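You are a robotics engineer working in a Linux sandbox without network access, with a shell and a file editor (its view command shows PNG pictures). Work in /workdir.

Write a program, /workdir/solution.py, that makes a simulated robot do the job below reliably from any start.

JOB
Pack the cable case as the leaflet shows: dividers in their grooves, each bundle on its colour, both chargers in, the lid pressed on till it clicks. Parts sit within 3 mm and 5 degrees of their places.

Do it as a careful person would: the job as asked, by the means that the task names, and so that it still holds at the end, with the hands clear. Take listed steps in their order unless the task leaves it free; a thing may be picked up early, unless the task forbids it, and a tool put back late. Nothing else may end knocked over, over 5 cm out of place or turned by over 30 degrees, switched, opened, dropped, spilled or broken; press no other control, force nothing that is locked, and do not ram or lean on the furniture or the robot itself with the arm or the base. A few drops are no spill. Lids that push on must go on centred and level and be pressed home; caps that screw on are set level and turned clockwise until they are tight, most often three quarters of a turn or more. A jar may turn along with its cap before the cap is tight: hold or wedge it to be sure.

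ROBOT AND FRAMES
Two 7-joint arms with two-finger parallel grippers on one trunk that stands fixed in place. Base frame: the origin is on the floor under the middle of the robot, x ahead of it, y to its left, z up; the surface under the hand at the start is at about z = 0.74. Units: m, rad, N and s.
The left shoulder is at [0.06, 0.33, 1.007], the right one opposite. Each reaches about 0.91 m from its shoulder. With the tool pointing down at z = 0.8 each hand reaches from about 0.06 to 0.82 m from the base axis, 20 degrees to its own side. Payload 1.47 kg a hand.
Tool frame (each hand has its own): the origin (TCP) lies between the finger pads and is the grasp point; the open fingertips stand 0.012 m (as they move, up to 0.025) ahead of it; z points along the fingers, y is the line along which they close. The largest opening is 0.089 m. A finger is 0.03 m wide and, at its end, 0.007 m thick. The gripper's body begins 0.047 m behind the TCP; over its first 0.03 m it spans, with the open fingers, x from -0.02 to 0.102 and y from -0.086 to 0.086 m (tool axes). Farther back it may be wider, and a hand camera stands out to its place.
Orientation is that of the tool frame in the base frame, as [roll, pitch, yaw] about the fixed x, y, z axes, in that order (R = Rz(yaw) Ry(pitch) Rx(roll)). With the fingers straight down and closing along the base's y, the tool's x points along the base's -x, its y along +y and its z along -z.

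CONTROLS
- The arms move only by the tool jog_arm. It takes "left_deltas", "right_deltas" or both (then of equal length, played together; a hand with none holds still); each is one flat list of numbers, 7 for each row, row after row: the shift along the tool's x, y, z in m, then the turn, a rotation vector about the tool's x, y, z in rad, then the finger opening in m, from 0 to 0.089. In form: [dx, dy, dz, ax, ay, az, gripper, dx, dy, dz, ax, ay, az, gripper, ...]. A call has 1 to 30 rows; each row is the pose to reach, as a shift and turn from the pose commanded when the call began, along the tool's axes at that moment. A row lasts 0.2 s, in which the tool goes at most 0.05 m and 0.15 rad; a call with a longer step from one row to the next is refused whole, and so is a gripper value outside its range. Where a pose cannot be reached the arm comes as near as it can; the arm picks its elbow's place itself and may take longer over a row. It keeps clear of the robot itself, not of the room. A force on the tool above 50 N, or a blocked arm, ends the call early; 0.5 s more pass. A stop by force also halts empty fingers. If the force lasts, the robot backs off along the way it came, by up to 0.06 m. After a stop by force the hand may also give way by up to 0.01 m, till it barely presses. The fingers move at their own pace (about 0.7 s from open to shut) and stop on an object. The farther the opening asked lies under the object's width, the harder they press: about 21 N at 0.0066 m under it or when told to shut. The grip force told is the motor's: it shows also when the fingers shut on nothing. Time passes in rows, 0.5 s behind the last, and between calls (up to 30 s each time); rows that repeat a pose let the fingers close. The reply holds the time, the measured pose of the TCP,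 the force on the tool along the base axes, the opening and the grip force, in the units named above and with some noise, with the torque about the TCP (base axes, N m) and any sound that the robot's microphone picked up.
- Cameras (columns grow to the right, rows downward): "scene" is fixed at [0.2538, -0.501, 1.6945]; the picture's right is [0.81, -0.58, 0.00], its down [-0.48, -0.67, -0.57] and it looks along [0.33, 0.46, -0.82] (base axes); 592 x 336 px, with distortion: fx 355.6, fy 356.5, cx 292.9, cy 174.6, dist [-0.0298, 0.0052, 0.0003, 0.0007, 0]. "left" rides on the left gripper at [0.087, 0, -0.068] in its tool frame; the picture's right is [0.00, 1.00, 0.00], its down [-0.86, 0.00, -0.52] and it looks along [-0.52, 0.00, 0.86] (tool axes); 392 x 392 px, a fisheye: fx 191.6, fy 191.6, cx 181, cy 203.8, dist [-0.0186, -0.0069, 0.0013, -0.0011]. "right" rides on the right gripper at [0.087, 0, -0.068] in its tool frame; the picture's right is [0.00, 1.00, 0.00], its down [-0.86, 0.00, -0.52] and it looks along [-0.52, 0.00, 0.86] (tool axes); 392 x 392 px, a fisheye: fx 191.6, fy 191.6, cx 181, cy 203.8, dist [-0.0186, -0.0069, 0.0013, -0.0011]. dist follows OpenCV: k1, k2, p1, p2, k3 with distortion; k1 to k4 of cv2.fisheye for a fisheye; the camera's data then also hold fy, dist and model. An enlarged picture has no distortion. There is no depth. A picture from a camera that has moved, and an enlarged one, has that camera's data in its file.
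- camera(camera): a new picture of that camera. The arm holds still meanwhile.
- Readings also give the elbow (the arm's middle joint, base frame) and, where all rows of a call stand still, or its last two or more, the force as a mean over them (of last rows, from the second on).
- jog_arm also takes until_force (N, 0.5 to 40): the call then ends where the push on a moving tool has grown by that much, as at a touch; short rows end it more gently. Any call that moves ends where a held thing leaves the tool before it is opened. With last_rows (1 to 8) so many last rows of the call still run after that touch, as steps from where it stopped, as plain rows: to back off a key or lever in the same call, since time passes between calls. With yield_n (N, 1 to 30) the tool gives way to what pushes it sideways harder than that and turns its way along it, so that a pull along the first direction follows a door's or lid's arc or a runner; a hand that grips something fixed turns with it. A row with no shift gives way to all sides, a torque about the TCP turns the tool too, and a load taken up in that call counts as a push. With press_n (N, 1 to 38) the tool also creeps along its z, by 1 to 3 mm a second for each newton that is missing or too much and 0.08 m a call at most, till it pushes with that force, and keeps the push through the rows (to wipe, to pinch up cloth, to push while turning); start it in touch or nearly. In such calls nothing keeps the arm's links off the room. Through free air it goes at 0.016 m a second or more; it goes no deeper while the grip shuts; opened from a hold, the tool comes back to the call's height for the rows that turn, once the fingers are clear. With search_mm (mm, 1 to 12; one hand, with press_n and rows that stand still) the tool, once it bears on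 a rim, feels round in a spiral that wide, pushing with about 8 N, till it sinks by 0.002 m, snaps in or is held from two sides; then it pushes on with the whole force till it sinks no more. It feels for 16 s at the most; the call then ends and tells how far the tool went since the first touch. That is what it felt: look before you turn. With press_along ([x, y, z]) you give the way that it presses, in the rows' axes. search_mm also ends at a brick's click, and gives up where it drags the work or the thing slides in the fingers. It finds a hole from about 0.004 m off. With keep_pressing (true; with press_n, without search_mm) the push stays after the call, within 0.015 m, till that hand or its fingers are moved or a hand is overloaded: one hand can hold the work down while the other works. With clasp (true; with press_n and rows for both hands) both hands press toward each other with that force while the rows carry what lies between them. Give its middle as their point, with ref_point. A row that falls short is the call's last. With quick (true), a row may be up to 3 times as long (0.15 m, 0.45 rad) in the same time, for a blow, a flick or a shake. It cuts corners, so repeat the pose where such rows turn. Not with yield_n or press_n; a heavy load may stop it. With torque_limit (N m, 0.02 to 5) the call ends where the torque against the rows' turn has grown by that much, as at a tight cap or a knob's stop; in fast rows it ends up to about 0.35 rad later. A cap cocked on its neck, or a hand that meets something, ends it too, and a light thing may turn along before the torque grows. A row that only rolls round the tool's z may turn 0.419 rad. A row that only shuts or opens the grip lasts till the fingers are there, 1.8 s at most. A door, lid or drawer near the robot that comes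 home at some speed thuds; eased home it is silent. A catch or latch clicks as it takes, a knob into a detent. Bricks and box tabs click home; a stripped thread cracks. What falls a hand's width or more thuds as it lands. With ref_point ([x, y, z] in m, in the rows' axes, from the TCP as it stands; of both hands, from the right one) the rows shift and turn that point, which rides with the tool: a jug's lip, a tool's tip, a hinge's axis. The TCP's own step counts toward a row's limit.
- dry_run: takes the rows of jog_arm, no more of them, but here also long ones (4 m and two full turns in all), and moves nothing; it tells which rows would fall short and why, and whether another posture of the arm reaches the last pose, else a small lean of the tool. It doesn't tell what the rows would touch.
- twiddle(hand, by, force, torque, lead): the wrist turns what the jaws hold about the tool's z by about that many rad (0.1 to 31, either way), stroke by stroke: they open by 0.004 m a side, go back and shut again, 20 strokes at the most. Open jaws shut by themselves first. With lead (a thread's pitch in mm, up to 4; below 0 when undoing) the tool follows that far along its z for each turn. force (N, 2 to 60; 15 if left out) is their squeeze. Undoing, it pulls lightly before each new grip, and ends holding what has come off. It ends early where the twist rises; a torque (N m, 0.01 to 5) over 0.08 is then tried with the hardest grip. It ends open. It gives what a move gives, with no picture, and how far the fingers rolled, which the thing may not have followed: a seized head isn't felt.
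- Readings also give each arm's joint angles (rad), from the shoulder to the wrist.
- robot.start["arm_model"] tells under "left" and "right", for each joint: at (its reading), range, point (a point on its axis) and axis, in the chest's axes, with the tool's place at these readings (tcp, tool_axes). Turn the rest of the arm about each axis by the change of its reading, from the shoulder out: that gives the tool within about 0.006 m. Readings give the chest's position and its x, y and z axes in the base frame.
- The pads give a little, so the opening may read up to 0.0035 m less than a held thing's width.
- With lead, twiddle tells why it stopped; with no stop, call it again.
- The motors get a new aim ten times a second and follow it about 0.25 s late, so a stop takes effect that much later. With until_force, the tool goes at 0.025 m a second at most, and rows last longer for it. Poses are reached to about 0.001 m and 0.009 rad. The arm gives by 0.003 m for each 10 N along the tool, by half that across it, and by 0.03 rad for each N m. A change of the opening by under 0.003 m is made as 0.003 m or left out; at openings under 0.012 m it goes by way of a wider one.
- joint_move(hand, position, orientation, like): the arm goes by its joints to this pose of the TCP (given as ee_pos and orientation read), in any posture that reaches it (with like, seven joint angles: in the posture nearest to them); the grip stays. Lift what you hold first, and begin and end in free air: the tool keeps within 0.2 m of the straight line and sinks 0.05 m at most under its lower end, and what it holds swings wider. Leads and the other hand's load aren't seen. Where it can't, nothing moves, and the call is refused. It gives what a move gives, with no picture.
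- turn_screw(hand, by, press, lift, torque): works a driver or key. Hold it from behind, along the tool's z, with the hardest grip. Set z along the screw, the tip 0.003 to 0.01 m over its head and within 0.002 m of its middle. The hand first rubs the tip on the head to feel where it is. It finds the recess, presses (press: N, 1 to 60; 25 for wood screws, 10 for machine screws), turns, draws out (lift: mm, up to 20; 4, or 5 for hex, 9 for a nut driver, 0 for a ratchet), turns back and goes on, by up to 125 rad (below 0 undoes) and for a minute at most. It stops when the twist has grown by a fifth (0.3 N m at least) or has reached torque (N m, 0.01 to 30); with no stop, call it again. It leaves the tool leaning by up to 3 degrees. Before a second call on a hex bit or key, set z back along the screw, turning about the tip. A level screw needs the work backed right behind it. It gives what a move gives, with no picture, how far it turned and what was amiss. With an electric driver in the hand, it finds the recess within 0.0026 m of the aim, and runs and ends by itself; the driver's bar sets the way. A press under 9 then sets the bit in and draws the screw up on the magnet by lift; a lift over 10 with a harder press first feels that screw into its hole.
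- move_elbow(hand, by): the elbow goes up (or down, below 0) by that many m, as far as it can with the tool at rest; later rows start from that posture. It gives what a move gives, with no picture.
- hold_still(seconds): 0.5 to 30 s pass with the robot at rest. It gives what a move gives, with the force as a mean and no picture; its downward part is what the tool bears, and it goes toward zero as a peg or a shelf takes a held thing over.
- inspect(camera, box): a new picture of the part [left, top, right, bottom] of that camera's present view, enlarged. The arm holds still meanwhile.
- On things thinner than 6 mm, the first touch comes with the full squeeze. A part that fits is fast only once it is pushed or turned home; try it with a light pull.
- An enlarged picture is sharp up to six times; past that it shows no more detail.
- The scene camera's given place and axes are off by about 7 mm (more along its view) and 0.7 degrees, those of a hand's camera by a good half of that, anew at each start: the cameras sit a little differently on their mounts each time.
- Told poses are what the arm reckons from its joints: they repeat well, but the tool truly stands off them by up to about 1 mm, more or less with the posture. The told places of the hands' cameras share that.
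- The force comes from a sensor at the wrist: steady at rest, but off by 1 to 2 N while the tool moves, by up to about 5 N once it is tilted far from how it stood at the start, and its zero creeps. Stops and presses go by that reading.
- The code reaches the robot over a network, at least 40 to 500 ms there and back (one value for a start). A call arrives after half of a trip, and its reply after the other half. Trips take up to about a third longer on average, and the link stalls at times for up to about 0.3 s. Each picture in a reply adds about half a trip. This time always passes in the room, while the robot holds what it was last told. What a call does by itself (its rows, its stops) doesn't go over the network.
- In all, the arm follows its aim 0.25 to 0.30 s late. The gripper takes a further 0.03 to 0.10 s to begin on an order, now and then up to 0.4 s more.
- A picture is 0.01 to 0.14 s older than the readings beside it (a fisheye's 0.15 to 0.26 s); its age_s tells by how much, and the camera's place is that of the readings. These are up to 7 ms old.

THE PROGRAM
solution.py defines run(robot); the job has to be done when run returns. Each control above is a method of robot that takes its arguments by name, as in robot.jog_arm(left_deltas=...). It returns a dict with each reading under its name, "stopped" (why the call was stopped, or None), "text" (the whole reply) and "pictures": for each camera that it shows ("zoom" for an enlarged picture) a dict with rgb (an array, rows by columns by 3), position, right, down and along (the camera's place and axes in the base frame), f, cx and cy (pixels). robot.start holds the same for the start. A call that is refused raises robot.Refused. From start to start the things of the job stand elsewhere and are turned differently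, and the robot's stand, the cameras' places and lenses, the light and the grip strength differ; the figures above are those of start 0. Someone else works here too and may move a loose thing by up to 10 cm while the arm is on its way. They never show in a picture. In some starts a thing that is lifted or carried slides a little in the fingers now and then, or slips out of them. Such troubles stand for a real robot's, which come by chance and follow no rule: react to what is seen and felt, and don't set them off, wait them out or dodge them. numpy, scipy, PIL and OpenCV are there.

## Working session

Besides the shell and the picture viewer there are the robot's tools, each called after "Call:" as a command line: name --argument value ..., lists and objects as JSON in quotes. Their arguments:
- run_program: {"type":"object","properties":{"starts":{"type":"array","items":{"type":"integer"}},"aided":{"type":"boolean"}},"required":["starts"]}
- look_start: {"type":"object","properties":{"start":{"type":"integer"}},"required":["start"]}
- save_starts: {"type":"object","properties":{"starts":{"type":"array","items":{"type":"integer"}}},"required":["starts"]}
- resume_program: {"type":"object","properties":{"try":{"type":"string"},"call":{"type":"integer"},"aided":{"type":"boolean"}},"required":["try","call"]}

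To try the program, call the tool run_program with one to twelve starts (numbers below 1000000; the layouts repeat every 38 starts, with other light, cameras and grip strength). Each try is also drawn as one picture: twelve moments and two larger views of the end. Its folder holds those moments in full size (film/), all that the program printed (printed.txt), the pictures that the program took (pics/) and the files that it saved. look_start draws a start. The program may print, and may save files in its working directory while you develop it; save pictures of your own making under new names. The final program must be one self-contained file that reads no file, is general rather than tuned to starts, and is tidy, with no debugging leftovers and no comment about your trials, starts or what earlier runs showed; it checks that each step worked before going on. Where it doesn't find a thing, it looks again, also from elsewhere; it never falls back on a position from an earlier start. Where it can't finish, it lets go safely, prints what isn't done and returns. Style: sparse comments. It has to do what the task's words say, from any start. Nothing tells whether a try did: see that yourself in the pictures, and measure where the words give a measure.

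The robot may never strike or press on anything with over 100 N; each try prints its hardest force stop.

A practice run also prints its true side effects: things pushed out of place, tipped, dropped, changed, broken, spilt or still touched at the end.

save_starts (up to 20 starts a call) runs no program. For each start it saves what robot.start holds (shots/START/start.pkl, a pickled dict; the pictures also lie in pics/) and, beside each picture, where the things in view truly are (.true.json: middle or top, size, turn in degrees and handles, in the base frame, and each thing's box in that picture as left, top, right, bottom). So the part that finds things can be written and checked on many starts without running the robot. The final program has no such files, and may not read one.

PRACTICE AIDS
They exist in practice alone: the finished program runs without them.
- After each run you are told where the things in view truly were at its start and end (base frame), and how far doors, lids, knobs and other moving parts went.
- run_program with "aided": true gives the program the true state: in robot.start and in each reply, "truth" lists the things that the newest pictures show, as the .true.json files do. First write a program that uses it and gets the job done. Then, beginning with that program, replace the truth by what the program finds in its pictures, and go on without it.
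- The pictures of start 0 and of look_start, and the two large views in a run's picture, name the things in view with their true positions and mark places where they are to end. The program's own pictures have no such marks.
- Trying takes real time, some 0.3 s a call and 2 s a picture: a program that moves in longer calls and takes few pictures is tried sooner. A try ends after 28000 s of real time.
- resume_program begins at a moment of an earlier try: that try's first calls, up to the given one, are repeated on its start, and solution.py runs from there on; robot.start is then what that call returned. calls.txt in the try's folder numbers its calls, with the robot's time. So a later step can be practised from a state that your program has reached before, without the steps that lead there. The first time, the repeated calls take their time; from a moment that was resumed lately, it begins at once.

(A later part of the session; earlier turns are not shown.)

```bash
cd /workdir && cat build.sh && wc -l src/*.py dev/*.py && cat src/a_core.py src/b_case.py
```

```text
#!/bin/bash
cd /workdir; cat src/*.py "$@" > solution.py; python3 -c "import ast;ast.parse(open('solution.py').read())"; wc -l solution.py
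   397 src/a_core.py
    97 src/b_case.py
    83 src/c_divider.py
    69 src/d_bundle.py
    49 src/e_charger.py
    30 src/f_lid.py
   226 src/m_arm.py
   358 src/p_job.py
   392 src/q_pack.py
    31 dev/c1.py
    29 dev/e1.py
    21 dev/e10.py
    38 dev/e11.py
    37 dev/e2.py
    24 dev/e3.py
    19 dev/e4.py
    28 dev/e5.py
    33 dev/e6.py
    20 dev/e7.py
    19 dev/e8.py
    22 dev/e9.py
    65 dev/geo.py
    27 dev/kin.py
    41 dev/leaf.py
    31 dev/load.py
    12 dev/mont.py
    26 dev/rec.py
    61 dev/run.py
    24 dev/t_case.py
    38 dev/util.py
    17 dev/x1.py
    19 dev/x2.py
    10 dev/x3.py
   105 dev/xlib.py
  2498 total
"""Packs the cable case: dividers, cable bundles, chargers, lid."""

import itertools
from contextlib import suppress
from dataclasses import dataclass, replace

import cv2
import numpy as np
from scipy.ndimage import binary_fill_holes, gaussian_filter1d
from scipy.spatial.transform import Rotation
from scipy.stats import theilslopes

cv2.setNumThreads(1)

MM = 0.001
DEG = np.pi / 180
TABLE = 0.74
CRUISE, CARRY = TABLE + 0.125, TABLE + 0.104
LYING = (3 * MM, 3 * MM, 0.5 * MM, 0.001, 0.001, 0.03)
inv = np.linalg.inv
norm = np.linalg.norm


class Setback(Exception):
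    """A step did not work; it may be tried again."""


class Blocked(Setback):
    """The fingers could not take a thing at the place they tried."""


# Poses are 4 x 4 matrices.


def shift(x=0.0, y=0.0, z=0.0):
    pose = np.eye(4)
    pose[:3, 3] = x, y, z
    return pose


def turn(x=0.0, y=0.0, z=0.0):
    pose = np.eye(4)
    pose[:3, :3] = cv2.Rodrigues(np.array([x, y, z], float))[0]
    return pose


def frame(origin, axes):
    pose = shift(*origin)
    pose[:3, :3] = Rotation.from_matrix(np.transpose(axes)).as_matrix()
    return pose


def step(change):
    return shift(*change[:3]) @ turn(*change[3:])


def change_of(pose):
    return np.r_[pose[:3, 3], Rotation.from_matrix(pose[:3, :3]).as_rotvec()]


def apply(pose, points):
    return np.asarray(points, float) @ pose[:3, :3].T + pose[:3, 3]


def place_of(pose):
    return pose[:3, 3].copy()


def yaw_of(pose):
    return np.arctan2(pose[1, 0], pose[0, 0])


def roll_of(pose):
    return np.arctan2(pose[2, 1], pose[2, 2])


def distance(pose, other):
    return norm(place_of(pose) - place_of(other))


def tilt_of(pose):
    return np.arccos(np.clip(pose[2, 2], -1, 1))


def level(position, yaw):
    return shift(*position) @ turn(z=yaw)


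def raised(pose, height):
    return shift(z=height) @ pose


def aloft(pose, height=CRUISE):
    return raised(pose, max(height - pose[2, 3], 0))


def backed(tool, length):
    """The tool's pose drawn back upwards, within the plane of its pads."""
    way = np.array([0, 0, 1]) - tool[2, 1] * tool[:3, 1]
    return shift(*length * way / norm(way)) @ tool


def twisted(pose, angle):
    return level(place_of(pose), angle) @ shift(*-place_of(pose)) @ pose


def heading(tool):
    return np.arctan2(tool[0, 1], -tool[1, 1])


def wrap(angle):
    return (angle + np.pi) % (2 * np.pi) - np.pi


def corners(low, high):
    return np.array(list(itertools.product(*zip(low, high))), float)


def hand(yaw, lean=0.0, roll=0.0):
    """Fingers down, camera towards yaw; lean swings the fingers towards the camera's side."""
    return turn(z=yaw) @ turn(x=np.pi + roll) @ turn(y=lean)


def finger_length(opening):
    return 0.025 - 0.013 * (max(opening - 0.008, 0) / 0.081) ** 2.6


def pinch(spot, yaw=0.0, lean=0.0, roll=0.0, width=0.0):
    """The tool's pose with the fingertips over a spot and their lowest corner level with it."""
    return spot @ shift(z=0.015 * abs(np.sin(lean))) @ hand(yaw, lean, roll) @ shift(z=-finger_length(width))


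def sighting(start, end):
    """The pose at start whose x points at end and whose y is level."""
    x, y, z = end - start
    return level(start, np.arctan2(y, x)) @ turn(y=-np.arctan2(z, np.hypot(x, y)))


def between(start, end, part):
    change = change_of(inv(start) @ end)
    return start @ step(part * change)


# Pictures.


class View:
    """A picture from a hand's camera, which rides at mount on the tool."""

    def __init__(self, picture, tool, opening, mount):
        self.rgb = cv2.GaussianBlur(picture["rgb"].astype(np.float32), (0, 0), 0.7)
        self.focal = np.array([picture["f"], picture.get("fy", picture["f"])])
        self.centre = np.array([picture["cx"], picture["cy"]]) - 0.5
        self.model, self.dist = picture.get("model"), np.array(picture.get("dist", []), float)
        self.camera, self.tool, self.opening = tool @ mount, tool, opening

    @property
    def eye(self):
        return self.camera[:3, 3]

    def project(self, points):
        local = (np.asarray(points) - self.eye) @ self.camera[:3, :3]
        side, depth = local[..., :2], local[..., 2:]
        if self.model == "fisheye":
            radius = norm(side, axis=-1, keepdims=True) + 1e-9
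            angle = np.arctan2(radius, depth)
            side = side / radius * angle * np.polyval([*self.dist[::-1], 1], np.minimum(angle, 1.3) ** 2)
        else:
            side = side / np.maximum(depth, 1e-3)
        return side * self.focal + self.centre

    def pixel_size(self, point):
        return norm(point - self.eye) / self.focal[0]

    def sees(self, points):
        pixels = self.project(points)
        seen = ((pixels > 2) & (pixels < np.array(self.rgb.shape[1::-1]) - 3)).all(-1)
        if self.model == "fisheye":
            seen &= norm(pixels - self.centre, axis=-1) < 0.98 * self.focal[0]
        if self.tool is None:
            return seen
        eye, local = apply(inv(self.tool), self.eye), apply(inv(self.tool), points)
        half = self.opening / 2
        for x in np.linspace(-0.016, 0.016, 5):
            part = (eye[0] - x) / np.maximum(eye[0] - local[..., 0], 1e-6)
            y = np.abs(eye[1] + part * (local[..., 1] - eye[1]))
            z = eye[2] + part * (local[..., 2] - eye[2])
            inner = half - MM - np.clip(-0.02 - z, 0, 1) * 1.5
            outer = half + 0.0155 + np.clip(0.006 - z, 0, 1) * 1.1
            finger = (z < finger_length(self.opening) + MM) & (y > inner) & (y < outer)
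            seen &= ~((part < 1) & (finger | (z < -0.04)))
        return seen

    def sample(self, pixels):
        pixels = np.ascontiguousarray(pixels, np.float32)
        return cv2.remap(self.rgb, pixels, None, cv2.INTER_LINEAR, borderMode=cv2.BORDER_REPLICATE)


class Chart:
    """A view redrawn on the xy plane of a pose, with rows along x and columns along y."""

    def __init__(self, view, pose, half_x, half_y, pitch):
        self.view, self.pose, self.pitch = view, pose, pitch
        self.x, self.y = np.meshgrid(
            np.arange(-half_x, half_x, pitch), np.arange(-half_y, half_y, pitch), indexing="ij"
        )
        self.points = apply(pose, np.dstack([self.x, self.y, 0 * self.x]))
        self.seen = view.sees(self.points)
        self.rgb = view.sample(view.project(self.points))

    def clean(self, mask, close=0.0, open_=0.0):
        mask = (mask & self.seen).astype(np.uint8)
        for operation, width in ((cv2.MORPH_CLOSE, close), (cv2.MORPH_OPEN, open_)):
            size = 2 * round(width / self.pitch / 2) + 1
            mask = cv2.morphologyEx(mask, operation, cv2.getStructuringElement(cv2.MORPH_ELLIPSE, (size, size)))
        return mask > 0

    def blobs(self, mask, least_area):
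        count, labels, stats, _ = cv2.connectedComponentsWithStats(mask.astype(np.uint8))
        areas = stats[:, cv2.CC_STAT_AREA] * self.pitch**2
        return [labels == k for k in sorted(range(1, count), key=lambda k: -areas[k]) if areas[k] >= least_area]

    def box(self, blob):
        """The smallest box round a blob: its pose (x along the long side), length and width."""
        flat = np.c_[self.x[blob], self.y[blob]].astype(np.float32) / np.float32(MM)
        (x, y), (length, width), angle = cv2.minAreaRect(flat)
        if length < width:
            length, width, angle = width, length, angle + 90
        return self.pose @ level((x * MM, y * MM, 0), angle * DEG), length * MM, width * MM

    def within(self, pose, half_x, half_y):
        local = np.abs(apply(inv(pose), self.points))
        return (local[..., 0] < half_x) & (local[..., 1] < half_y)

    def covered_by(self, points):
        """The cells in which a convex thing with these corners is seen."""
        flat = apply(inv(self.pose), at_height(self.view, points, self.pose[2, 3]))[:, 1::-1]
        cells = (flat - (self.y[0, 0], self.x[0, 0])) / self.pitch
        return cv2.fillConvexPoly(np.zeros(self.x.shape, np.uint8), cv2.convexHull(np.int32(cells.round())), 1) > 0

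    def middle(self, mask):
        return self.points[mask].mean(0)

    def average(self, image, x, y, length, width):
        """For each cell, the image's mean over a box whose middle lies (x, y) from it."""
        size = max(1, round(width / self.pitch)) | 1, max(1, round(length / self.pitch)) | 1
        move = np.float32([[1, 0, -y / self.pitch], [0, 1, -x / self.pitch]])
        return cv2.warpAffine(cv2.blur(np.float32(image), size), move, image.shape[::-1], borderMode=cv2.BORDER_REPLICATE)


def at_height(view, points, height):
    """Where the lines of sight through the points pass a height."""
    return view.eye + (points - view.eye) * (height - view.eye[2]) / (points[..., 2:] - view.eye[2])


def crossing(views, points):
    """Where the lines of sight through the points meet, and by how much they miss each other."""
    sights = [(point - view.eye) / norm(point - view.eye) for view, point in zip(views, points)]
    across = [np.eye(3) - np.outer(sight, sight) for sight in sights]
    point = np.linalg.solve(sum(across), sum(a @ view.eye for a, view in zip(across, views)))
    return point, sum(norm(a @ (point - view.eye)) for a, view in zip(across, views))


# Fitting a thing's edges to pictures. An edge point holds its place, its direction and the
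# colour weights whose sum rises towards the left of that direction.


def edge(start, end, weights, spacing=4 * MM):
    start, end = np.array(start, float), np.array(end, float)
    length = norm(end - start)
    count = max(1, round(length / spacing))
    points = start + np.outer((np.arange(count) + 0.5) / count, end - start)
    return np.c_[points, np.tile(np.r_[(end - start) / length, weights], (count, 1))]


def loop(points, weights, spacing=4 * MM):
    return np.vstack([edge(a, b, weights, spacing) for a, b in zip(points, np.roll(points, -1, 0))])


def rectangle(x0, x1, y0, y1, z):
    return np.array([(x0, y0, z), (x1, y0, z), (x1, y1, z), (x0, y1, z)], float)


def silhouette(view, pose, vertices, weights, spacing):
    pixels = view.project(apply(pose, vertices)).astype(np.float32)
    order = cv2.convexHull(pixels, clockwise=True, returnPoints=False)[:, 0]
    hull = vertices[order]
    sides = [(a, b) for a, b in zip(hull, np.roll(hull, -1, 0)) if norm(b - a) > 0.6 * spacing]
    return np.vstack([edge(a, b, weights, spacing) for a, b in sides])


def edge_pixels(view, pose, edges):
    pixels = view.project(apply(pose, edges[:, :3]))
    along = view.project(apply(pose, edges[:, :3] + MM * edges[:, 3:6])) - pixels
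    along /= norm(along, axis=1, keepdims=True) + 1e-9
    return pixels, along, np.c_[along[:, 1], -along[:, 0]]


def match_edges(view, pose, edges, reach):
    """For each edge point: the pixel where the picture shows it, its normal and whether it was found."""
    pixels, along, normal = edge_pixels(view, pose, edges)
    span = max(reach / view.pixel_size(place_of(pose)), 2.0)
    offsets = np.arange(-span - 1.5, span + 1.51, 0.5)
    line = pixels[:, None] + offsets[None, :, None] * normal[:, None]
    colours = np.mean([view.sample(line + t * along[:, None]) for t in (-2, 0, 2)], axis=0)
    slope = 2 * gaussian_filter1d((colours * edges[:, None, 6:]).sum(2), 1.2, axis=1, order=1)
    slope /= 0.5 * (colours.mean(2) + view.rgb.mean())
    best = 2 + np.argmax((slope * np.exp(-0.5 * (offsets / span) ** 2))[:, 2:-2], axis=1)
    rows = np.arange(len(best))
    best += np.argmax([slope[rows, best + k] for k in (-1, 0, 1)], axis=0) - 1
    before, peak, after = (slope[rows, best + k] for k in (-1, 0, 1))
    found = (peak > 0.015) & (peak >= before) & (peak >= after)
    fraction = np.clip(0.5 * (before - after) / (before - 2 * peak + after - 1e-9), -1, 1)
    return pixels + normal * (offsets[best] + 0.5 * fraction)[:, None], normal, found


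def visible_edges(view, pose, outline):
    edges = outline(view, pose)
    return edges[view.sees(apply(pose, edges[:, :3]))]


def slide_to_edges(view, pose, outline, reach, swing, pitch):
    """The shift and yaw, on a grid, at which the outline meets the most contrast."""
    edges = visible_edges(view, pose, outline)
    if len(edges) < 8:
        return pose
    blur = max(0.6 * pitch / view.pixel_size(place_of(pose)), 0.7)
    smooth = cv2.GaussianBlur(np.log(view.rgb + 12), (0, 0), blur)
    lever = norm(edges[:, :2], axis=1).max()
    grid = np.arange(-round(reach / pitch), round(reach / pitch) + 1) * pitch
    shifts = np.array([(x, y, 0) for x in grid for y in grid]) @ pose[:3, :3].T
    best = -np.inf, pose
    for yaw in np.arange(-round(swing * lever / pitch), round(swing * lever / pitch) + 1) * pitch / lever:
        turned = pose @ turn(z=yaw)
        normal = edge_pixels(view, turned, edges)[2] * blur
        pixels = view.project(apply(turned, edges[:, :3])[None] + shifts[:, None])
        inner, outer = (cv2.remap(smooth, np.float32(pixels + s * normal), None, cv2.INTER_LINEAR,
                                  borderMode=cv2.BORDER_REPLICATE) for s in (1, -1))
        score = np.tanh(4 * ((inner - outer) * edges[:, 6:]).sum(2)).sum(1)
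        if score.max() > best[0]:
            best = score.max(), shift(*shifts[score.argmax()]) @ turned
    return best[1]


def fit(views, pose, outline, spread, reaches, mount_spread=None):
    """Refines a pose, and with mount_spread the camera's mount, on the edges in the views.

    spread is the expected error of each of the pose's six freedoms. Returns the pose, the
    mount's correction and the share of the edge points that were met.
    """
    prior = np.r_[spread, mount_spread or ()] + 1e-7
    state = np.zeros(len(prior))
    cameras = [view.camera for view in views]

    def adopt(state):
        mount = step(state[6:]) if mount_spread else np.eye(4)
        for view, camera in zip(views, cameras):
            view.camera = camera @ mount
        return pose @ step(state[:6]), mount

    def misses(state):
        now = adopt(state)[0]
        return np.concatenate([
            ((view.project(apply(now, points)) - pixels) * normal).sum(1) * view.pixel_size(place_of(now))
            for view, points, pixels, normal in matches
        ])

    for reach in reaches:
        now, matches, total = adopt(state)[0], [], 0
        for view in views:
            edges = visible_edges(view, now, outline)
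            total += len(edges)
            if len(edges):
                pixels, normal, found = match_edges(view, now, edges, reach)
                matches.append((view, edges[found, :3], pixels[found], normal[found]))
        if sum(len(match[1]) for match in matches) < 6:
            return (*adopt(0 * state), 0.0)
        miss = misses(state)
        slopes = np.array([(misses(state + d) - miss) / 1e-5 for d in 1e-5 * np.eye(len(state))]).T * prior
        move = np.zeros(len(state))
        for scale in np.geomspace(reach, max(reach / 5, 0.2 * MM), 6):
            weight = 1 / (1 + ((miss + slopes @ move) / scale) ** 2) ** 1.5 / (0.6 * MM) ** 2
            normal_matrix = slopes.T * weight @ slopes + np.eye(len(state))
            move = -np.linalg.solve(normal_matrix, slopes.T * weight @ miss + state / prior)
        state = state + move * prior
    tolerance = max(0.5 * MM, 0.7 * views[0].pixel_size(place_of(pose)))
    share = (np.abs(misses(state)) < tolerance).sum() / total
    return (*adopt(state), share)


def refine(view, pose, outline, reach, spread, least_share):
    """A thing's pose within reach of a guess, or None."""
    if reach > 3 * MM:
        lever = np.abs(outline(view, pose)[:, :2]).max()
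        pose = slide_to_edges(view, pose, outline, reach, min(0.7 * reach / lever, 0.2), max(reach / 7, MM))
    pose, _, share = fit([view], pose, outline, spread, np.array([3, 2, 1.5, 1, 0.8]) * MM)
    return pose if share > least_share else None


# The case. Its origin is the middle of its underside; y runs from the charger bay to the red lane.

COLOURS = ("purple", "blue", "green", "yellow", "red")
HUES = ((272, 28), (212, 18), (128, 26), (52, 11), (4, 14))
CONTRASTS = np.array([(0.3, -1, 0.7), (-1, 0.1, 0.9), (-0.7, 1, -0.3), (0.55, 0.45, -1), (1, -0.5, -0.5)])
BLUISH, WHITISH = np.array([(-0.3, 0.1, 1.0), (0.4, 0.2, 0.5)])
FLOOR, RIM = 4 * MM, 36 * MM
LANES = (-57.9 + 46 * np.arange(5)) * MM
GROOVES = (-35.1 + 46 * np.arange(4)) * MM
BAY = -116.3 * MM
PATCH_EDGES = np.vstack([
    loop(rectangle(-58 * MM, 58 * MM, y - 16 * MM, y + 16 * MM, FLOOR), weights, 7 * MM)
    for y, weights in zip(LANES, CONTRASTS)
])
OUTER_EDGES = loop(rectangle(-70, 70, -155, 155, 36) * MM, BLUISH, 5 * MM)
INNER_EDGES = np.vstack([
    loop(rectangle(-64, 64, y0, y1, 36)[::-1] * MM, BLUISH, 5 * MM) for y0, y1 in ((-149, -83.6), (-79.5, 149))
])


def colour_mask(rgb, colour):
    hue, saturation, value = cv2.split(cv2.cvtColor(rgb / 255, cv2.COLOR_RGB2HSV))
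    middle, width = HUES[colour]
    least = (0.2, 0.36, 0.38, 0.5, 0.4)[colour]
    return (np.abs((hue - middle + 180) % 360 - 180) < width) & (saturation > least) & (value > 0.07)


def whiteness(rgb):
    return np.maximum(2 * rgb.min(-1) - rgb.max(-1), 0)


def case_outline(grooves=(), patches=True):
    """The edges of the case with dividers in these grooves."""
    def outline(view, pose):
        eye = apply(inv(pose), view.eye)
        facing = np.cross(INNER_EDGES[:, 3:6], eye - INNER_EDGES[:, :3])[:, 2] < -8 * MM
        edges = [OUTER_EDGES, INNER_EDGES[facing]]
        for y in GROOVES[list(grooves)]:
            far = np.sign(y - eye[1])
            edges.append(edge(*[(x * far, y + 1.9 * MM * far, RIM) for x in (0.06, -0.06)], WHITISH, 5 * MM))
        if patches:
            floor = PATCH_EDGES[:, :3]
            mouth = floor + (eye - floor) * (RIM - FLOOR) / (eye[2] - FLOOR)
            clear = (np.abs(mouth[:, 0]) < 62 * MM) & (mouth[:, 1] > -78 * MM) & (mouth[:, 1] < 147 * MM)
            for y in GROOVES[list(grooves)]:
                clear &= (floor[:, 1] - y) * (mouth[:, 1] - y) > 3.5 * MM * np.abs(floor[:, 1] - y)
            edges.append(PATCH_EDGES[clear])
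        return np.vstack(edges)

    return outline


def spot_case(view, height):
    """The case's rough pose from its row of five colours, or None."""
    chart = Chart(view, shift(0.55, 0, height + FLOOR), 0.4, 0.65, 4 * MM)
    maps = [cv2.blur(np.float32(colour_mask(chart.rgb, k) & chart.seen), (5, 5)) for k in range(5)]
    best = 0, None
    for yaw in np.arange(0, 360, 4) * DEG:
        score = 0
        for share, y in zip(maps, LANES):
            total = 0
            for x in (-0.044, -0.015, 0.015, 0.044):
                rows, columns, _ = apply(turn(z=yaw), (x, y, 0)) / chart.pitch
                total = total + cv2.warpAffine(share, np.float32([[1, 0, -columns], [0, 1, -rows]]), share.shape[::-1])
            score = score + np.sqrt(total / 4) / 5
        if score.max() > best[0]:
            x, y, _ = chart.points[score >= score.max() - 1e-3].mean(0)
            best = score.max(), level((x, y, height), yaw)
    return best[1] if best[0] > 0.62 else None


def lanes_agree(view, pose):
    votes = []
    for colour, y in enumerate(LANES):
        points = apply(pose, [(x, y + side, 0.018) for x in np.linspace(-0.04, 0.04, 9) for side in (-0.007, 0.007)])
        points = points[view.sees(points)]
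        if len(points) > 8:
            votes.append(np.argmax(CONTRASTS @ view.sample(view.project(points)[None])[0].mean(0)) == colour)
    return 2 * sum(votes) >= len(votes)


def fit_case(view, pose, outline, reach):
    """The case's pose near a guess, or None."""
    found = refine(view, pose, outline, reach, LYING, 0.4)
    if found is None or not lanes_agree(view, found):
        return None
    return level((*found[:2, 3], pose[2, 3]), yaw_of(found))


def over_case(chart, case):
    """The cells of a chart in which the case is seen."""
    return np.any([
        (np.abs(apply(inv(case), at_height(chart.view, chart.points, case[2, 3] + z))[..., :2]) < (0.072, 0.157)).all(-1)
        for z in (RIM, RIM / 2, 0)
    ], axis=0)
```

```bash
cd /workdir && cat src/m_arm.py src/p_job.py
```

```text
# The arms.

SCATTER = np.array([0.7 * MM] * 3 + [0.0055] * 3)
HAND_HULL = np.vstack([
    corners((-0.015, -0.035, 0.0), (0.015, 0.035, 0.02)),
    corners((-0.02, -0.086, -0.077), (0.04, 0.086, -0.047)),
    corners((0.04, -0.035, -0.09), (0.11, 0.035, -0.047)),
    corners((-0.06, -0.06, -0.27), (0.06, 0.06, -0.15)),
])


def eased(rows):
    """The parts of a way that sets out and ends gently, at no more than 1 / rows a row."""
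    even = np.linspace(0, 1, int(1.35 * rows) + 2)[1:]
    return even - 0.3 * np.sin(2 * np.pi * even) / (2 * np.pi)


class Arm:
    def __init__(self, robot, side, has_room):
        self.robot, self.side, self.has_room = robot, side, has_room
        start, model = robot.start, robot.start["arm_model"][side]
        chest = frame(start["chest position"], start["chest axes"])
        self.model_angles, self.limits = np.array(model["at"]), np.array(model["range"])
        self.model_points = apply(chest, model["point"])
        self.model_axes = np.array([chest[:3, :3] @ axis / norm(axis) for axis in model["axis"]])
        self.model_tool = chest @ frame(model["tcp"], model["tool_axes"])
        self.shoulder, self.wrist = self.model_points[0], apply(inv(self.model_tool), self.model_points[4])
        self.note(start)
        self.aim, self.gap = self.tool, min(self.opening, 0.089)
        self.picture = start["pictures"][side]
        camera = frame(self.picture["position"], [self.picture[axis] for axis in ("right", "down", "along")])
        self.mount = self.told_mount = inv(self.tool) @ camera
        self.height = TABLE + 8 * MM
        self.home = shift(self.shoulder[0] + 0.27, self.shoulder[1], TABLE + 0.24) @ hand(0)

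    def note(self, reply):
        self.reply = reply
        self.tool = shift(*reply[self.side + "_ee_pos"])
        self.tool[:3, :3] = Rotation.from_euler("xyz", reply[self.side + "_orientation"]).as_matrix()
        self.opening, self.squeeze = reply[self.side + "_opening"], reply[self.side + "_grip_force"]
        self.angles, self.support = np.array(reply[self.side + "_joint angles"]), reply[self.side + "_force"][2]

    def bearing(self, pose):
        x, y, _ = place_of(pose) - self.shoulder
        return np.arctan2(y, x)

    def links(self, angles):
        """The tool's pose at these joint angles, a point on each joint's axis and the axes."""
        moved, points, axes = np.eye(4), [], []
        for point, axis, angle in zip(self.model_points, self.model_axes, angles - self.model_angles):
            points.append(apply(moved, point))
            axes.append(moved[:3, :3] @ axis)
            moved = moved @ shift(*point) @ turn(*axis * angle) @ shift(*-point)
        return moved @ self.model_tool, np.array(points), np.array(axes)

    def is_clear(self, angles):
        tool, points, axes = self.links(angles)
        return self.has_room(np.vstack([apply(tool, HAND_HULL), points[3] + np.outer((-0.135, 0.135), axes[3])]))

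    def posture(self, pose):
        """Joint angles, with the elbow up, that reach a pose with room to spare, or None."""
        sense, bearing = np.sign(self.model_axes[0, 2]), self.bearing(pose)
        twist = wrap(heading(pose) - bearing)
        angles, free = np.array([sense * bearing, 0.5, 0, 1.6, 0, 1.0, -sense * twist]), [0, 1, 3, 4, 5, 6]
        for _ in range(25):
            tool, points, axes = self.links(angles)
            spin = cv2.Rodrigues(pose[:3, :3] @ tool[:3, :3].T)[0][:, 0]
            error = np.r_[place_of(pose) - place_of(tool), 0.3 * spin]
            if norm(error) < 1e-4:
                angles[6] = wrap(angles[6])
                roomy = ((angles > self.limits[:, 0] + 0.08) & (angles < self.limits[:, 1] - 0.08)).all()
                return angles if roomy and 0.55 < angles[3] < 3.0 and self.is_clear(angles) else None
            slopes = np.r_[np.cross(axes, place_of(tool) - points).T, 0.3 * axes.T][:, free]
            change = np.linalg.solve(slopes.T @ slopes + 1e-4 * np.eye(6), slopes.T @ error)
            angles[free] += change / max(1, np.abs(change).max() / 0.4)
        return None

    def reaches(self, *poses, spare=0.0):
        """Whether the arm can come down to each of the poses from its travelling height."""
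        for pose in poses:
            pose = shift(spare * np.cos(self.bearing(pose)), spare * np.sin(self.bearing(pose))) @ pose
            low = self.posture(pose)
            high = None if low is None else self.posture(aloft(pose))
            if high is None or np.abs(high - low).max() > 1.0:
                return False
        return True

    def follow(self, poses, **options):
        """Plays poses as rows. Returns whether the arm got through without a stop."""
        for first in range(0, len(poses), 21):
            part = poses[first:first + 21]
            rows = [np.r_[change_of(inv(self.aim) @ pose), self.gap] for pose in part]
            self.note(self.robot.jog_arm(**{self.side + "_deltas": np.ravel(rows).tolist()}, **options))
            if self.reply["stopped"]:
                line = [between(a, b, k / 8) for a, b in zip([self.aim, *part], part) for k in range(9)]
                self.aim = min(line, key=lambda pose: distance(pose, self.tool))
                if "row's line" not in self.reply["stopped"]:
                    self.settle()
                return False
            self.aim = part[-1]
            if not options and distance(self.aim, self.tool) > 6 * MM:
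                self.settle()
                return False
        return True

    def settle(self):
        """Comes to rest after a stop, and goes on from where the tool is."""
        self.note({**self.robot.hold_still(seconds=1), "stopped": self.reply["stopped"], "text": self.reply["text"]})
        self.aim = self.tool

    def play(self, poses):
        """Plays poses in free air and comes to rest."""
        if not self.follow([*poses, poses[-1]]):
            raise Setback(f"the {self.side} arm {self.reply['stopped'] or 'fell short'}")
        error = change_of(inv(self.aim) @ self.tool)
        self.aim = self.aim @ step(error - np.clip(error, -SCATTER, SCATTER))

    def move(self, *goals, pace=0.04):
        poses = [self.aim]
        for goal in goals:
            start, turning = poses[-1], norm(change_of(inv(poses[-1]) @ goal)[3:])
            poses += [between(start, goal, part) for part in eased(max(distance(start, goal) / pace, turning / 0.13))]
        self.play(poses[1:])

    def glide(self, goal):
        """Goes across, turning about the upright, so that what the hand holds stays level."""
        def wrist(pose):
            return (apply(pose, self.wrist) - self.shoulder)[:2]

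        if (angles := self.posture(goal)) is None:
            raise Setback(f"the {self.side} arm has no way there")
        headings = np.unwrap([heading(self.links(part)[0]) for part in np.linspace(self.angles, angles, 16)])
        twist = headings[-1] - headings[0]
        start, end, poses = self.aim, twisted(goal, -twist), []
        reaches = norm(wrist(start)), norm(wrist(goal))
        turning = abs(twist) + norm(change_of(inv(start) @ end)[3:])
        for part in eased(max(distance(start, goal) / 0.025, turning / 0.12)):
            pose = twisted(between(start, end, part), part * twist)
            reach = norm(wrist(pose))
            excess = 1 - np.clip(reach, min(*reaches, 0.25), max(*reaches, 0.58)) / reach
            poses.append(shift(*-excess * wrist(pose)) @ pose)
        self.play(poses)

    def swing(self, goal):
        """Goes by the joints to a pose in free air, with the elbow up."""
        if (angles := self.posture(goal)) is None:
            raise Setback(f"the {self.side} arm has no way there")
        try:
            self.note(self.robot.joint_move(hand=self.side, position=place_of(goal).tolist(), like=angles.tolist(),
                                            orientation=Rotation.from_matrix(goal[:3, :3]).as_euler("xyz").tolist()))
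        except self.robot.Refused:
            return self.glide(goal)
        self.aim = goal
        if self.reply["stopped"] or distance(goal, self.tool) > 4 * MM:
            self.settle()
            raise Setback(f"the {self.side} arm {self.reply['stopped'] or 'fell short'}")

    def is_near(self, goal):
        return norm((goal - self.aim)[:2, 3]) < 0.02 and norm(change_of(inv(self.aim) @ goal)[3:]) < 0.2

    def carry(self, goal):
        """Takes what the hand holds just high enough to clear the case, across and down."""
        if not self.is_near(goal):
            if self.aim[2, 3] < CARRY - 2 * MM:
                self.move(aloft(self.aim, CARRY), pace=0.02)
            self.glide(aloft(goal, CARRY))
        self.move(goal, pace=0.02)

    def travel(self, goal):
        """Goes up to a safe height, across and down; where the way is not clear it leads through half reach."""
        def drawn_in(pose):
            return shift(*self.shoulder[:2], CRUISE + 0.05) @ turn(z=self.bearing(pose)) @ shift(0.48) @ hand(0)

        if self.is_near(goal):
            return self.move(goal)
        if self.aim[2, 3] < CRUISE - 0.005:
            self.move(aloft(self.aim))
        if (angles := self.posture(aloft(goal))) is not None:
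            way = np.linspace(self.angles, angles, 12)[1:-1]
            if not all(self.is_clear(part) and self.links(part)[0][2, 3] > CRUISE - 0.025 for part in way):
                self.swing(drawn_in(self.aim))
                self.swing(drawn_in(goal))
        self.swing(aloft(goal))
        return self.move(goal)

    def feel(self, goal, force=3.0, pace=1.2 * MM):
        """Goes slowly towards a goal. Returns whether it got there without touching."""
        turning = norm(change_of(inv(self.aim) @ goal)[3:])
        count = int(max(distance(goal, self.aim), 0.07 * turning) / pace) + 1
        free = self.follow([between(self.aim, goal, (k + 1) / count) for k in range(count)], until_force=force)
        if "left the tool" in (self.reply["stopped"] or ""):
            raise Setback("it slipped out of the fingers")
        return free

    def heard_click(self):
        return any(sound in self.reply["text"] for sound in ("snap", "click"))

    def grip(self, gap):
        self.gap = gap
        self.follow([self.aim])

    def rise(self, height, pace=0.015):
        self.move(raised(self.aim, height), pace=pace)

    def view(self, picture):
        return View(picture, self.tool, self.opening, self.mount)

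    def look(self, point=None, radius=0.0):
        """A picture from the hand; with a point, an enlarged one of the ball round it."""
        if point is not None:
            wide = self.view(self.picture)
            middle = wide.project(point)
            half = max(radius / wide.pixel_size(point), 32)
            size = wide.rgb.shape[1::-1]
            box = np.r_[np.maximum(middle - half, 0), np.minimum(middle + half, size)].round().astype(int)
            if half < 130 and (box[2:] - box[:2]).min() > 30:
                return self.view(self.robot.inspect(camera=self.side, box=box.tolist())["pictures"]["zoom"])
        return self.view(self.robot.camera(camera=self.side)["pictures"][self.side])

    def vantage(self, point, away, lean):
        """The tool's pose from which the camera has a point in the free middle of its picture."""
        facing = hand(self.bearing(shift(*point)), lean)
        camera = facing @ self.mount
        return shift(*point - away * camera[:3, :3] @ (0, -0.33, 0.94) - place_of(camera)) @ facing


# The work place.

LOOKOUTS = np.array([(0.05, -0.275), (-0.08, -0.24), (0.15, -0.22), (0.15, 0), (-0.1, 0), (0.08, 0.31), (-0.06, 0.3),
                     (0.12, 0.42)])
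ROLLS = (0, 4, -4, 8, -8, 12, -12, 17, -17)
HALF_TURNS = (np.eye(4), turn(z=np.pi))


@dataclass
class Jaws:
    """The opening to come with, the readings of a good grip, and by how much the fingers may land early."""

    gap: float
    least: float
    most: float
    slack: float = 0.0

    def hold(self, opening):
        return self.least < opening < self.most


@dataclass
class Grasp:
    """How a thing is taken: hold is the tool's pose in its frame, seat its goal in the case's frame."""

    thing: np.ndarray
    hold: np.ndarray
    seat: np.ndarray
    jaws: Jaws
    arm: Arm = None

    @property
    def tool(self):
        return self.thing @ self.hold

    @property
    def carried(self):
        return self.arm.tool @ inv(self.hold)


def pinches(spot, yaws, leans, rolls=(0,), width=0.0):
    """Holds at a spot, the best first."""
    pairs = sorted(itertools.product(leans, rolls), key=lambda pair: leans.index(pair[0]) + abs(pair[1]) / 3)
    return [pinch(spot, yaw, lean * DEG, roll * DEG, width) for lean, roll in pairs for yaw in yaws]


def first(options):
    return next((option for option in options if option is not None), None)


class Bench:
    """Looking, reaching and gripping at the work place."""

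    def __init__(self, robot):
        self.robot = robot
        self.arms = [Arm(robot, side, self.has_room) for side in ("left", "right")]
        self.case = self.origin = self.grasp = self.lost = None
        self.outline = case_outline()
        self.retrying = False
        self.seated, self.blocked = [], []

    def nearest(self, point):
        return sorted(self.arms, key=lambda arm: norm(arm.shoulder - point))

    def use(self, arm):
        """Sends the other arm home."""
        for other in self.arms:
            if other is not arm and distance(other.aim, other.home) > 0.01:
                other.travel(other.home)
        self.case = level((*self.case[:2, 3], arm.height), yaw_of(self.case))

    def has_room(self, points):
        """Whether points are clear of the leaflet and the wall."""
        if self.origin is None:
            return True
        x, y, z = apply(inv(self.origin), points).T
        return (x < 0.273 + 0.55 * z).all() and (y < 0.54).all()

    def inspect(self, point, away, radius=None, sides=(0.0,), arm=None):
        """The arm that looked at a point from above, and its view for each step to the side."""
        for lean, arm in itertools.product((11, 21, 31, 41, 51, 1), [arm] if arm else self.nearest(point)[:1]):
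            poses = [arm.vantage(point, away, lean * DEG) @ shift(y=side) for side in sides]
            if arm.reaches(*poses):
                self.use(arm)
                arm.gap, views = 0.0, []
                for pose in poses:
                    arm.travel(pose)
                    views.append(arm.look(point, radius) if radius else arm.look())
                return arm, views
        raise Setback("a place could not be looked at")

    def off_limits(self, chart):
        """The cells beside the work place and those of the case or, after a setback, of what is seated in it."""
        x, y, _ = np.moveaxis(apply(inv(self.origin), chart.points), -1, 0)
        cells = [x > 0.268, y < -0.388, y > 0.535]
        if self.retrying:
            return np.any(cells + [chart.covered_by(apply(self.case, part)) for part in self.seated], axis=0)
        return np.any(cells + [over_case(chart, self.case)], axis=0)

    def survey(self, expected, height, pitch):
        """Yields a chart from one lookout after another; after a setback the first shows the case."""
        lookouts = sorted(LOOKOUTS, key=lambda lookout: norm(lookout - expected))
        for x, y in [(0, 0)] * self.retrying + lookouts:
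            arm, (view,) = self.inspect(apply(self.origin, (x, y, 0)), 0.27)
            yield Chart(view, self.origin @ shift(0.01, y, arm.height - self.origin[2, 3] + height), 0.27, 0.28, pitch)

    def stereo(self, point, radius):
        return self.inspect(point, 0.175, radius, (0.045, -0.045))[1]

    def free_places(self):
        """Yields poses on the bare table in front of the board."""
        view = self.inspect(apply(self.origin, (-0.15, 0, 0)), 0.27)[1][0]
        for y in (0, 0.06, -0.06, 0.12, -0.12, 0.18, -0.18):
            spot = self.origin @ shift(-0.15, y, TABLE - self.origin[2, 3]) @ turn(z=np.pi / 2)
            chart = Chart(view, spot, 0.08, 0.045, 3 * MM)
            red, green, blue = chart.rgb[chart.seen].T
            if chart.seen.mean() > 0.8 and ((red > green) & (green > 1.15 * blue) & (blue > 0.35 * red)).mean() > 0.99:
                yield from (spot @ turn(z=yaw * DEG) for yaw in (0, 180, 25, -25, 155, -155))

    def find_case(self, arm):
        for x, y in ((0, 0), (-0.05, 0.1), (-0.05, -0.1)):
            if self.grasp:
                arm.rise(0.04)
                view = arm.look()
            else:
                view = self.inspect(apply(self.origin, (x, y, 0)), 0.29, arm=arm)[1][0]
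            rough = spot_case(view, arm.height)
            if rough is not None and (case := fit_case(view, rough, self.outline, 14 * MM)) is not None:
                self.case = case
                return
        raise Setback("the case was not found")

    def hover(self, arm, pose_on_case):
        """Goes to a pose over the case, wherever that now stands, and returns the view from there."""
        for _ in range(4):
            if not arm.reaches(self.case @ pose_on_case):
                raise Setback("the case is out of reach")
            (arm.carry if self.grasp else arm.travel)(self.case @ pose_on_case)
            view = arm.look()
            before, case = self.case, fit_case(view, self.case, self.outline, 7 * MM)
            if case is None:
                self.find_case(arm)
                continue
            self.case = case
            if distance(before, case) < 4 * MM:
                return view
        raise Setback("the case could not be sighted")

    def prepare(self):
        views = [arm.view(arm.picture) for arm in self.arms]
        for arm in self.arms:
            arm.swing(arm.home)
        looks = itertools.chain(views, (arm.look() for arm in self.arms))
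        self.case = first(spot_case(view, self.arms[0].height) for view in looks)
        if self.case is None:
            raise Setback("the case was not found")
        self.origin = self.case
        for arm in self.arms:
            self.persist(self.calibrate, arm)
        self.origin = self.case

    def calibrate(self, arm):
        """Finds the case's height by touch, then the camera's mount from several views of the case."""
        self.use(arm)
        arm.gap, arm.mount = 0.0, arm.told_mount
        outward = np.r_[(place_of(self.case) - arm.shoulder)[:2], 0]
        station = place_of(self.case) - outward * max(0, 1 - 0.62 / norm(outward)) + (0, 0, 0.15)
        bearing, views = arm.bearing(shift(*station)), []
        for side, twist in ((0.08, 0), (0, -2), (0, 0), (0, 2), (-0.08, 0)):
            arm.travel(level(station, bearing) @ shift(y=side) @ hand(twist))
            views.append(arm.look())
        pose = spot_case(views[2], arm.height)
        if pose is None:
            raise Setback("the case was not found")
        self.case = pose = slide_to_edges(views[2], pose, self.outline, 14 * MM, 0.07, 2 * MM)
        touches = {colour: pinch(pose @ shift(-0.01, LANES[colour], FLOOR)) for colour in (3, 2, 1, 4)}
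        colour = next((colour for colour in touches if arm.reaches(touches[colour])), 1)
        arm.travel(raised(touches[colour], 0.045))
        if not arm.feel(raised(touches[colour], 0.012), pace=4 * MM) or arm.feel(raised(touches[colour], -0.012)):
            raise Setback("the case's floor was not felt")
        height = apply(arm.tool, (0, 0, finger_length(0) - 0.6 * MM))[2] - FLOOR
        views.append(arm.look())
        arm.rise(0.03)
        spread = (10 * MM, 10 * MM, 0.2 * MM, 0.001, 0.001, 0.03)
        reaches = np.array([9, 7, 5, 3, 2, 1.5, 1, 1]) * MM
        pose, mount, share = fit(views, raised(pose, height - pose[2, 3]), self.outline, spread, reaches,
                                 (5 * MM,) * 3 + (0.008,) * 3)
        if share < 0.6:
            raise Setback("the views of the case disagree")
        arm.mount, arm.height, self.case = arm.mount @ mount, height, level((*pose[:2, 3], height), yaw_of(pose))

    def suits(self, arm, grasp):
        """Whether an arm can both take a thing and seat it, with a grip that has not just failed."""
        tips = grasp.tool @ shift(z=finger_length(0))
        if any(distance(tips, tried) < 0.011 and abs(tips[:3, 1] @ tried[:3, 1]) > 0.9 for tried in self.blocked):
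            return False
        return arm.reaches(grasp.tool, spare=6 * MM) and arm.reaches(self.case @ grasp.seat @ grasp.hold, spare=0.03)

    def plan(self, grasps):
        """The first of the grasps that suits an arm, or None."""
        return first(replace(grasp, arm=arm) for grasp in grasps
                     for arm in self.nearest(place_of(grasp.thing)) if self.suits(arm, grasp))

    def take(self, grasp, sight):
        """Takes a thing. sight(arm, pose) gives its pose as seen from just above it, or None."""
        arm, jaws = grasp.arm, grasp.jaws
        self.use(arm)
        self.blocked.append(grasp.tool @ shift(z=finger_length(0)))
        arm.gap = jaws.gap
        for _ in range(3):
            arm.travel(backed(grasp.tool, 0.04))
            before, seen = grasp.thing, sight(arm, grasp.thing)
            if seen is None or not arm.reaches(seen @ grasp.hold):
                raise Blocked("it is no longer where it was")
            grasp.thing = seen
            if distance(before, seen) < 5 * MM:
                break
        else:
            raise Blocked("it could not be sighted")
        arm.move(backed(grasp.tool, 0.04))
        if not arm.feel(grasp.tool, force=4, pace=2.5 * MM):
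            early = distance(arm.tool, grasp.tool)
            arm.move(backed(arm.tool, MM))
            if early > jaws.slack:
                arm.move(backed(grasp.tool, 0.04))
                raise Blocked("the fingers met something")
            grasp.thing = arm.aim @ inv(grasp.hold)
        arm.grip(0.0)
        if not jaws.hold(width := arm.opening):
            arm.grip(jaws.gap)
            raise Blocked(f"the grip read {width:.4f} m")
        self.grasp = grasp
        arm.move(backed(grasp.tool, 0.012), backed(grasp.tool, 0.045), pace=0.012)
        if not jaws.hold(arm.opening):
            raise Blocked("it slipped while it was lifted")
        self.blocked.clear()

    def release(self, gap):
        self.grasp.arm.grip(gap)
        self.grasp = None

    def put_down(self, place):
        arm, goal = self.grasp.arm, place @ self.grasp.hold
        arm.carry(raised(goal, 0.025))
        arm.feel(raised(goal, -4 * MM), pace=1.5 * MM)
        self.release(self.grasp.jaws.gap)
        arm.move(backed(arm.aim, 0.05), pace=0.015)

    def set_aside(self, thing, holds, jaws, sight, places):
        """Moves a thing to one of the places, and returns that."""
        places = list(itertools.islice(places, 6))
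        grasp = self.plan(Grasp(thing, hold, inv(self.case) @ place, jaws) for hold in holds for place in places)
        if grasp is None:
            raise Setback("it lies out of reach")
        place = self.case @ grasp.seat
        self.take(grasp, sight)
        self.put_down(place)
        return place

    def meeting(self, grasps):
        """A thing's pose in mid-air at which two arms can hold it, each from its own side, or None."""
        def awkwardness(pose):
            return max((pose @ grasp.hold)[:3, 2] @ (-0.3, np.sign(grasp.arm.shoulder[1]), 0.8) for grasp in grasps)

        angles = np.arange(0, 360, 15) * DEG
        poses = [level((0.41, 0, TABLE + 0.15), yaw) @ turn(x=roll) for yaw in angles for roll in angles]
        return first(pose for pose in sorted(poses, key=awkwardness)[:16] if all(
            grasp.arm.posture(pose @ grasp.hold @ shift(z=-back)) is not None for grasp in grasps for back in (0, 0.1)
        ))

    def turn_over(self, pairs, sight):
        """Takes a thing by one grasp of a pair and passes it to the other hand. Returns that hand's grasp, or None."""
        for pair, arms in itertools.product(pairs, itertools.permutations(self.arms)):
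            giving, taking = (replace(grasp, arm=arm) for grasp, arm in zip(pair, arms))
            if all(map(self.suits, arms, pair)) and (meeting := self.meeting((giving, taking))) is not None:
                break
        else:
            return None
        giver, taker = arms
        self.take(giving, sight)
        giver.carry(raised(self.case @ giving.seat @ giving.hold, 0.15))
        giver.swing(meeting @ giving.hold)
        taker.gap = taking.jaws.gap
        taker.swing(meeting @ taking.hold @ shift(z=-0.1))
        taker.move(meeting @ taking.hold @ shift(z=-0.04))
        if taker.feel(meeting @ taking.hold, force=4, pace=2.5 * MM):
            taker.grip(0.0)
        passed = taker.gap == 0 and taking.jaws.hold(taker.opening)
        self.grasp, idle = (taking, giving) if passed else (giving, taking)
        idle.arm.grip(idle.jaws.gap)
        idle.arm.move(idle.arm.aim @ shift(z=-0.1), pace=0.015)
        idle.arm.swing(idle.arm.home)
        self.grasp.arm.swing(raised(taking.tool if passed else self.case @ giving.seat @ giving.hold, 0.15))
        if not passed:
            raise Setback("the other hand missed it")
        return taking

    def poke(self, spot, force):
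        """Presses the shut fingertips on a spot of the case. Returns the arm and how far above the spot they rest."""
        def effort(option):
            return norm(change_of(inv(option[0].aim) @ option[1]) * (10, 10, 10, 1, 1, 1))

        options = itertools.product(self.arms, pinches(self.case @ spot, np.arange(4) * np.pi / 2, (0, 10, 20, 30)))
        if (option := first(option for option in sorted(options, key=effort) if option[0].reaches(option[1]))) is None:
            raise Setback("the case is out of reach")
        arm, goal = option
        self.use(arm)
        arm.gap = 0.0
        arm.travel(raised(goal, 0.028))
        if arm.feel(raised(goal, 0.005), force, pace=2.5 * MM):
            arm.feel(raised(goal, -0.004 - force * 0.6 * MM), force)
        return arm, arm.tool[2, 3] - goal[2, 3] + 0.6 * MM

    def is_seated(self, top):
        """Presses on a part, to feel whether its top is where it should be."""
        arm, height = self.poke(top, 7)
        arm.rise(0.035)
        note('poke', round(height * 1000, 1))
        return abs(height) < 2 * MM

    def probe(self, arm, stroke, offsets, force=3.0):
        """Tries stroke(offset), a pose above an opening and one in it, until the way is free."""
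        for offset in offsets:
            above, inside = stroke(offset)
            arm.move(above, pace=6 * MM)
            if arm.feel(inside, force):
                return offset
        arm.move(above, pace=6 * MM)
        raise Setback("it did not go in")

    def recover(self):
        """Puts what is held back where it came from and raises the hands."""
        if (grasp := self.grasp) and grasp.arm.opening < 1.2 * MM:
            self.lost = grasp.carried
        elif grasp:
            with suppress(Setback):
                self.put_down(grasp.thing)
            grasp.arm.grip(grasp.jaws.gap)
        self.grasp = None
        for arm in self.arms:
            with suppress(Setback):
                arm.move(aloft(arm.aim), pace=0.01)

    def persist(self, action, *arguments, tries=7):
        self.retrying, self.blocked = False, []
        for remaining in reversed(range(tries)):
            try:
                return action(*arguments)
            except (Setback, self.robot.Refused) as trouble:
                print(f"{action.__name__}: {trouble}")
                self.recover()
                self.retrying = True
                if not isinstance(trouble, Blocked):
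                    self.blocked.clear()
                if not remaining:
                    raise Setback(str(trouble)) from trouble
```

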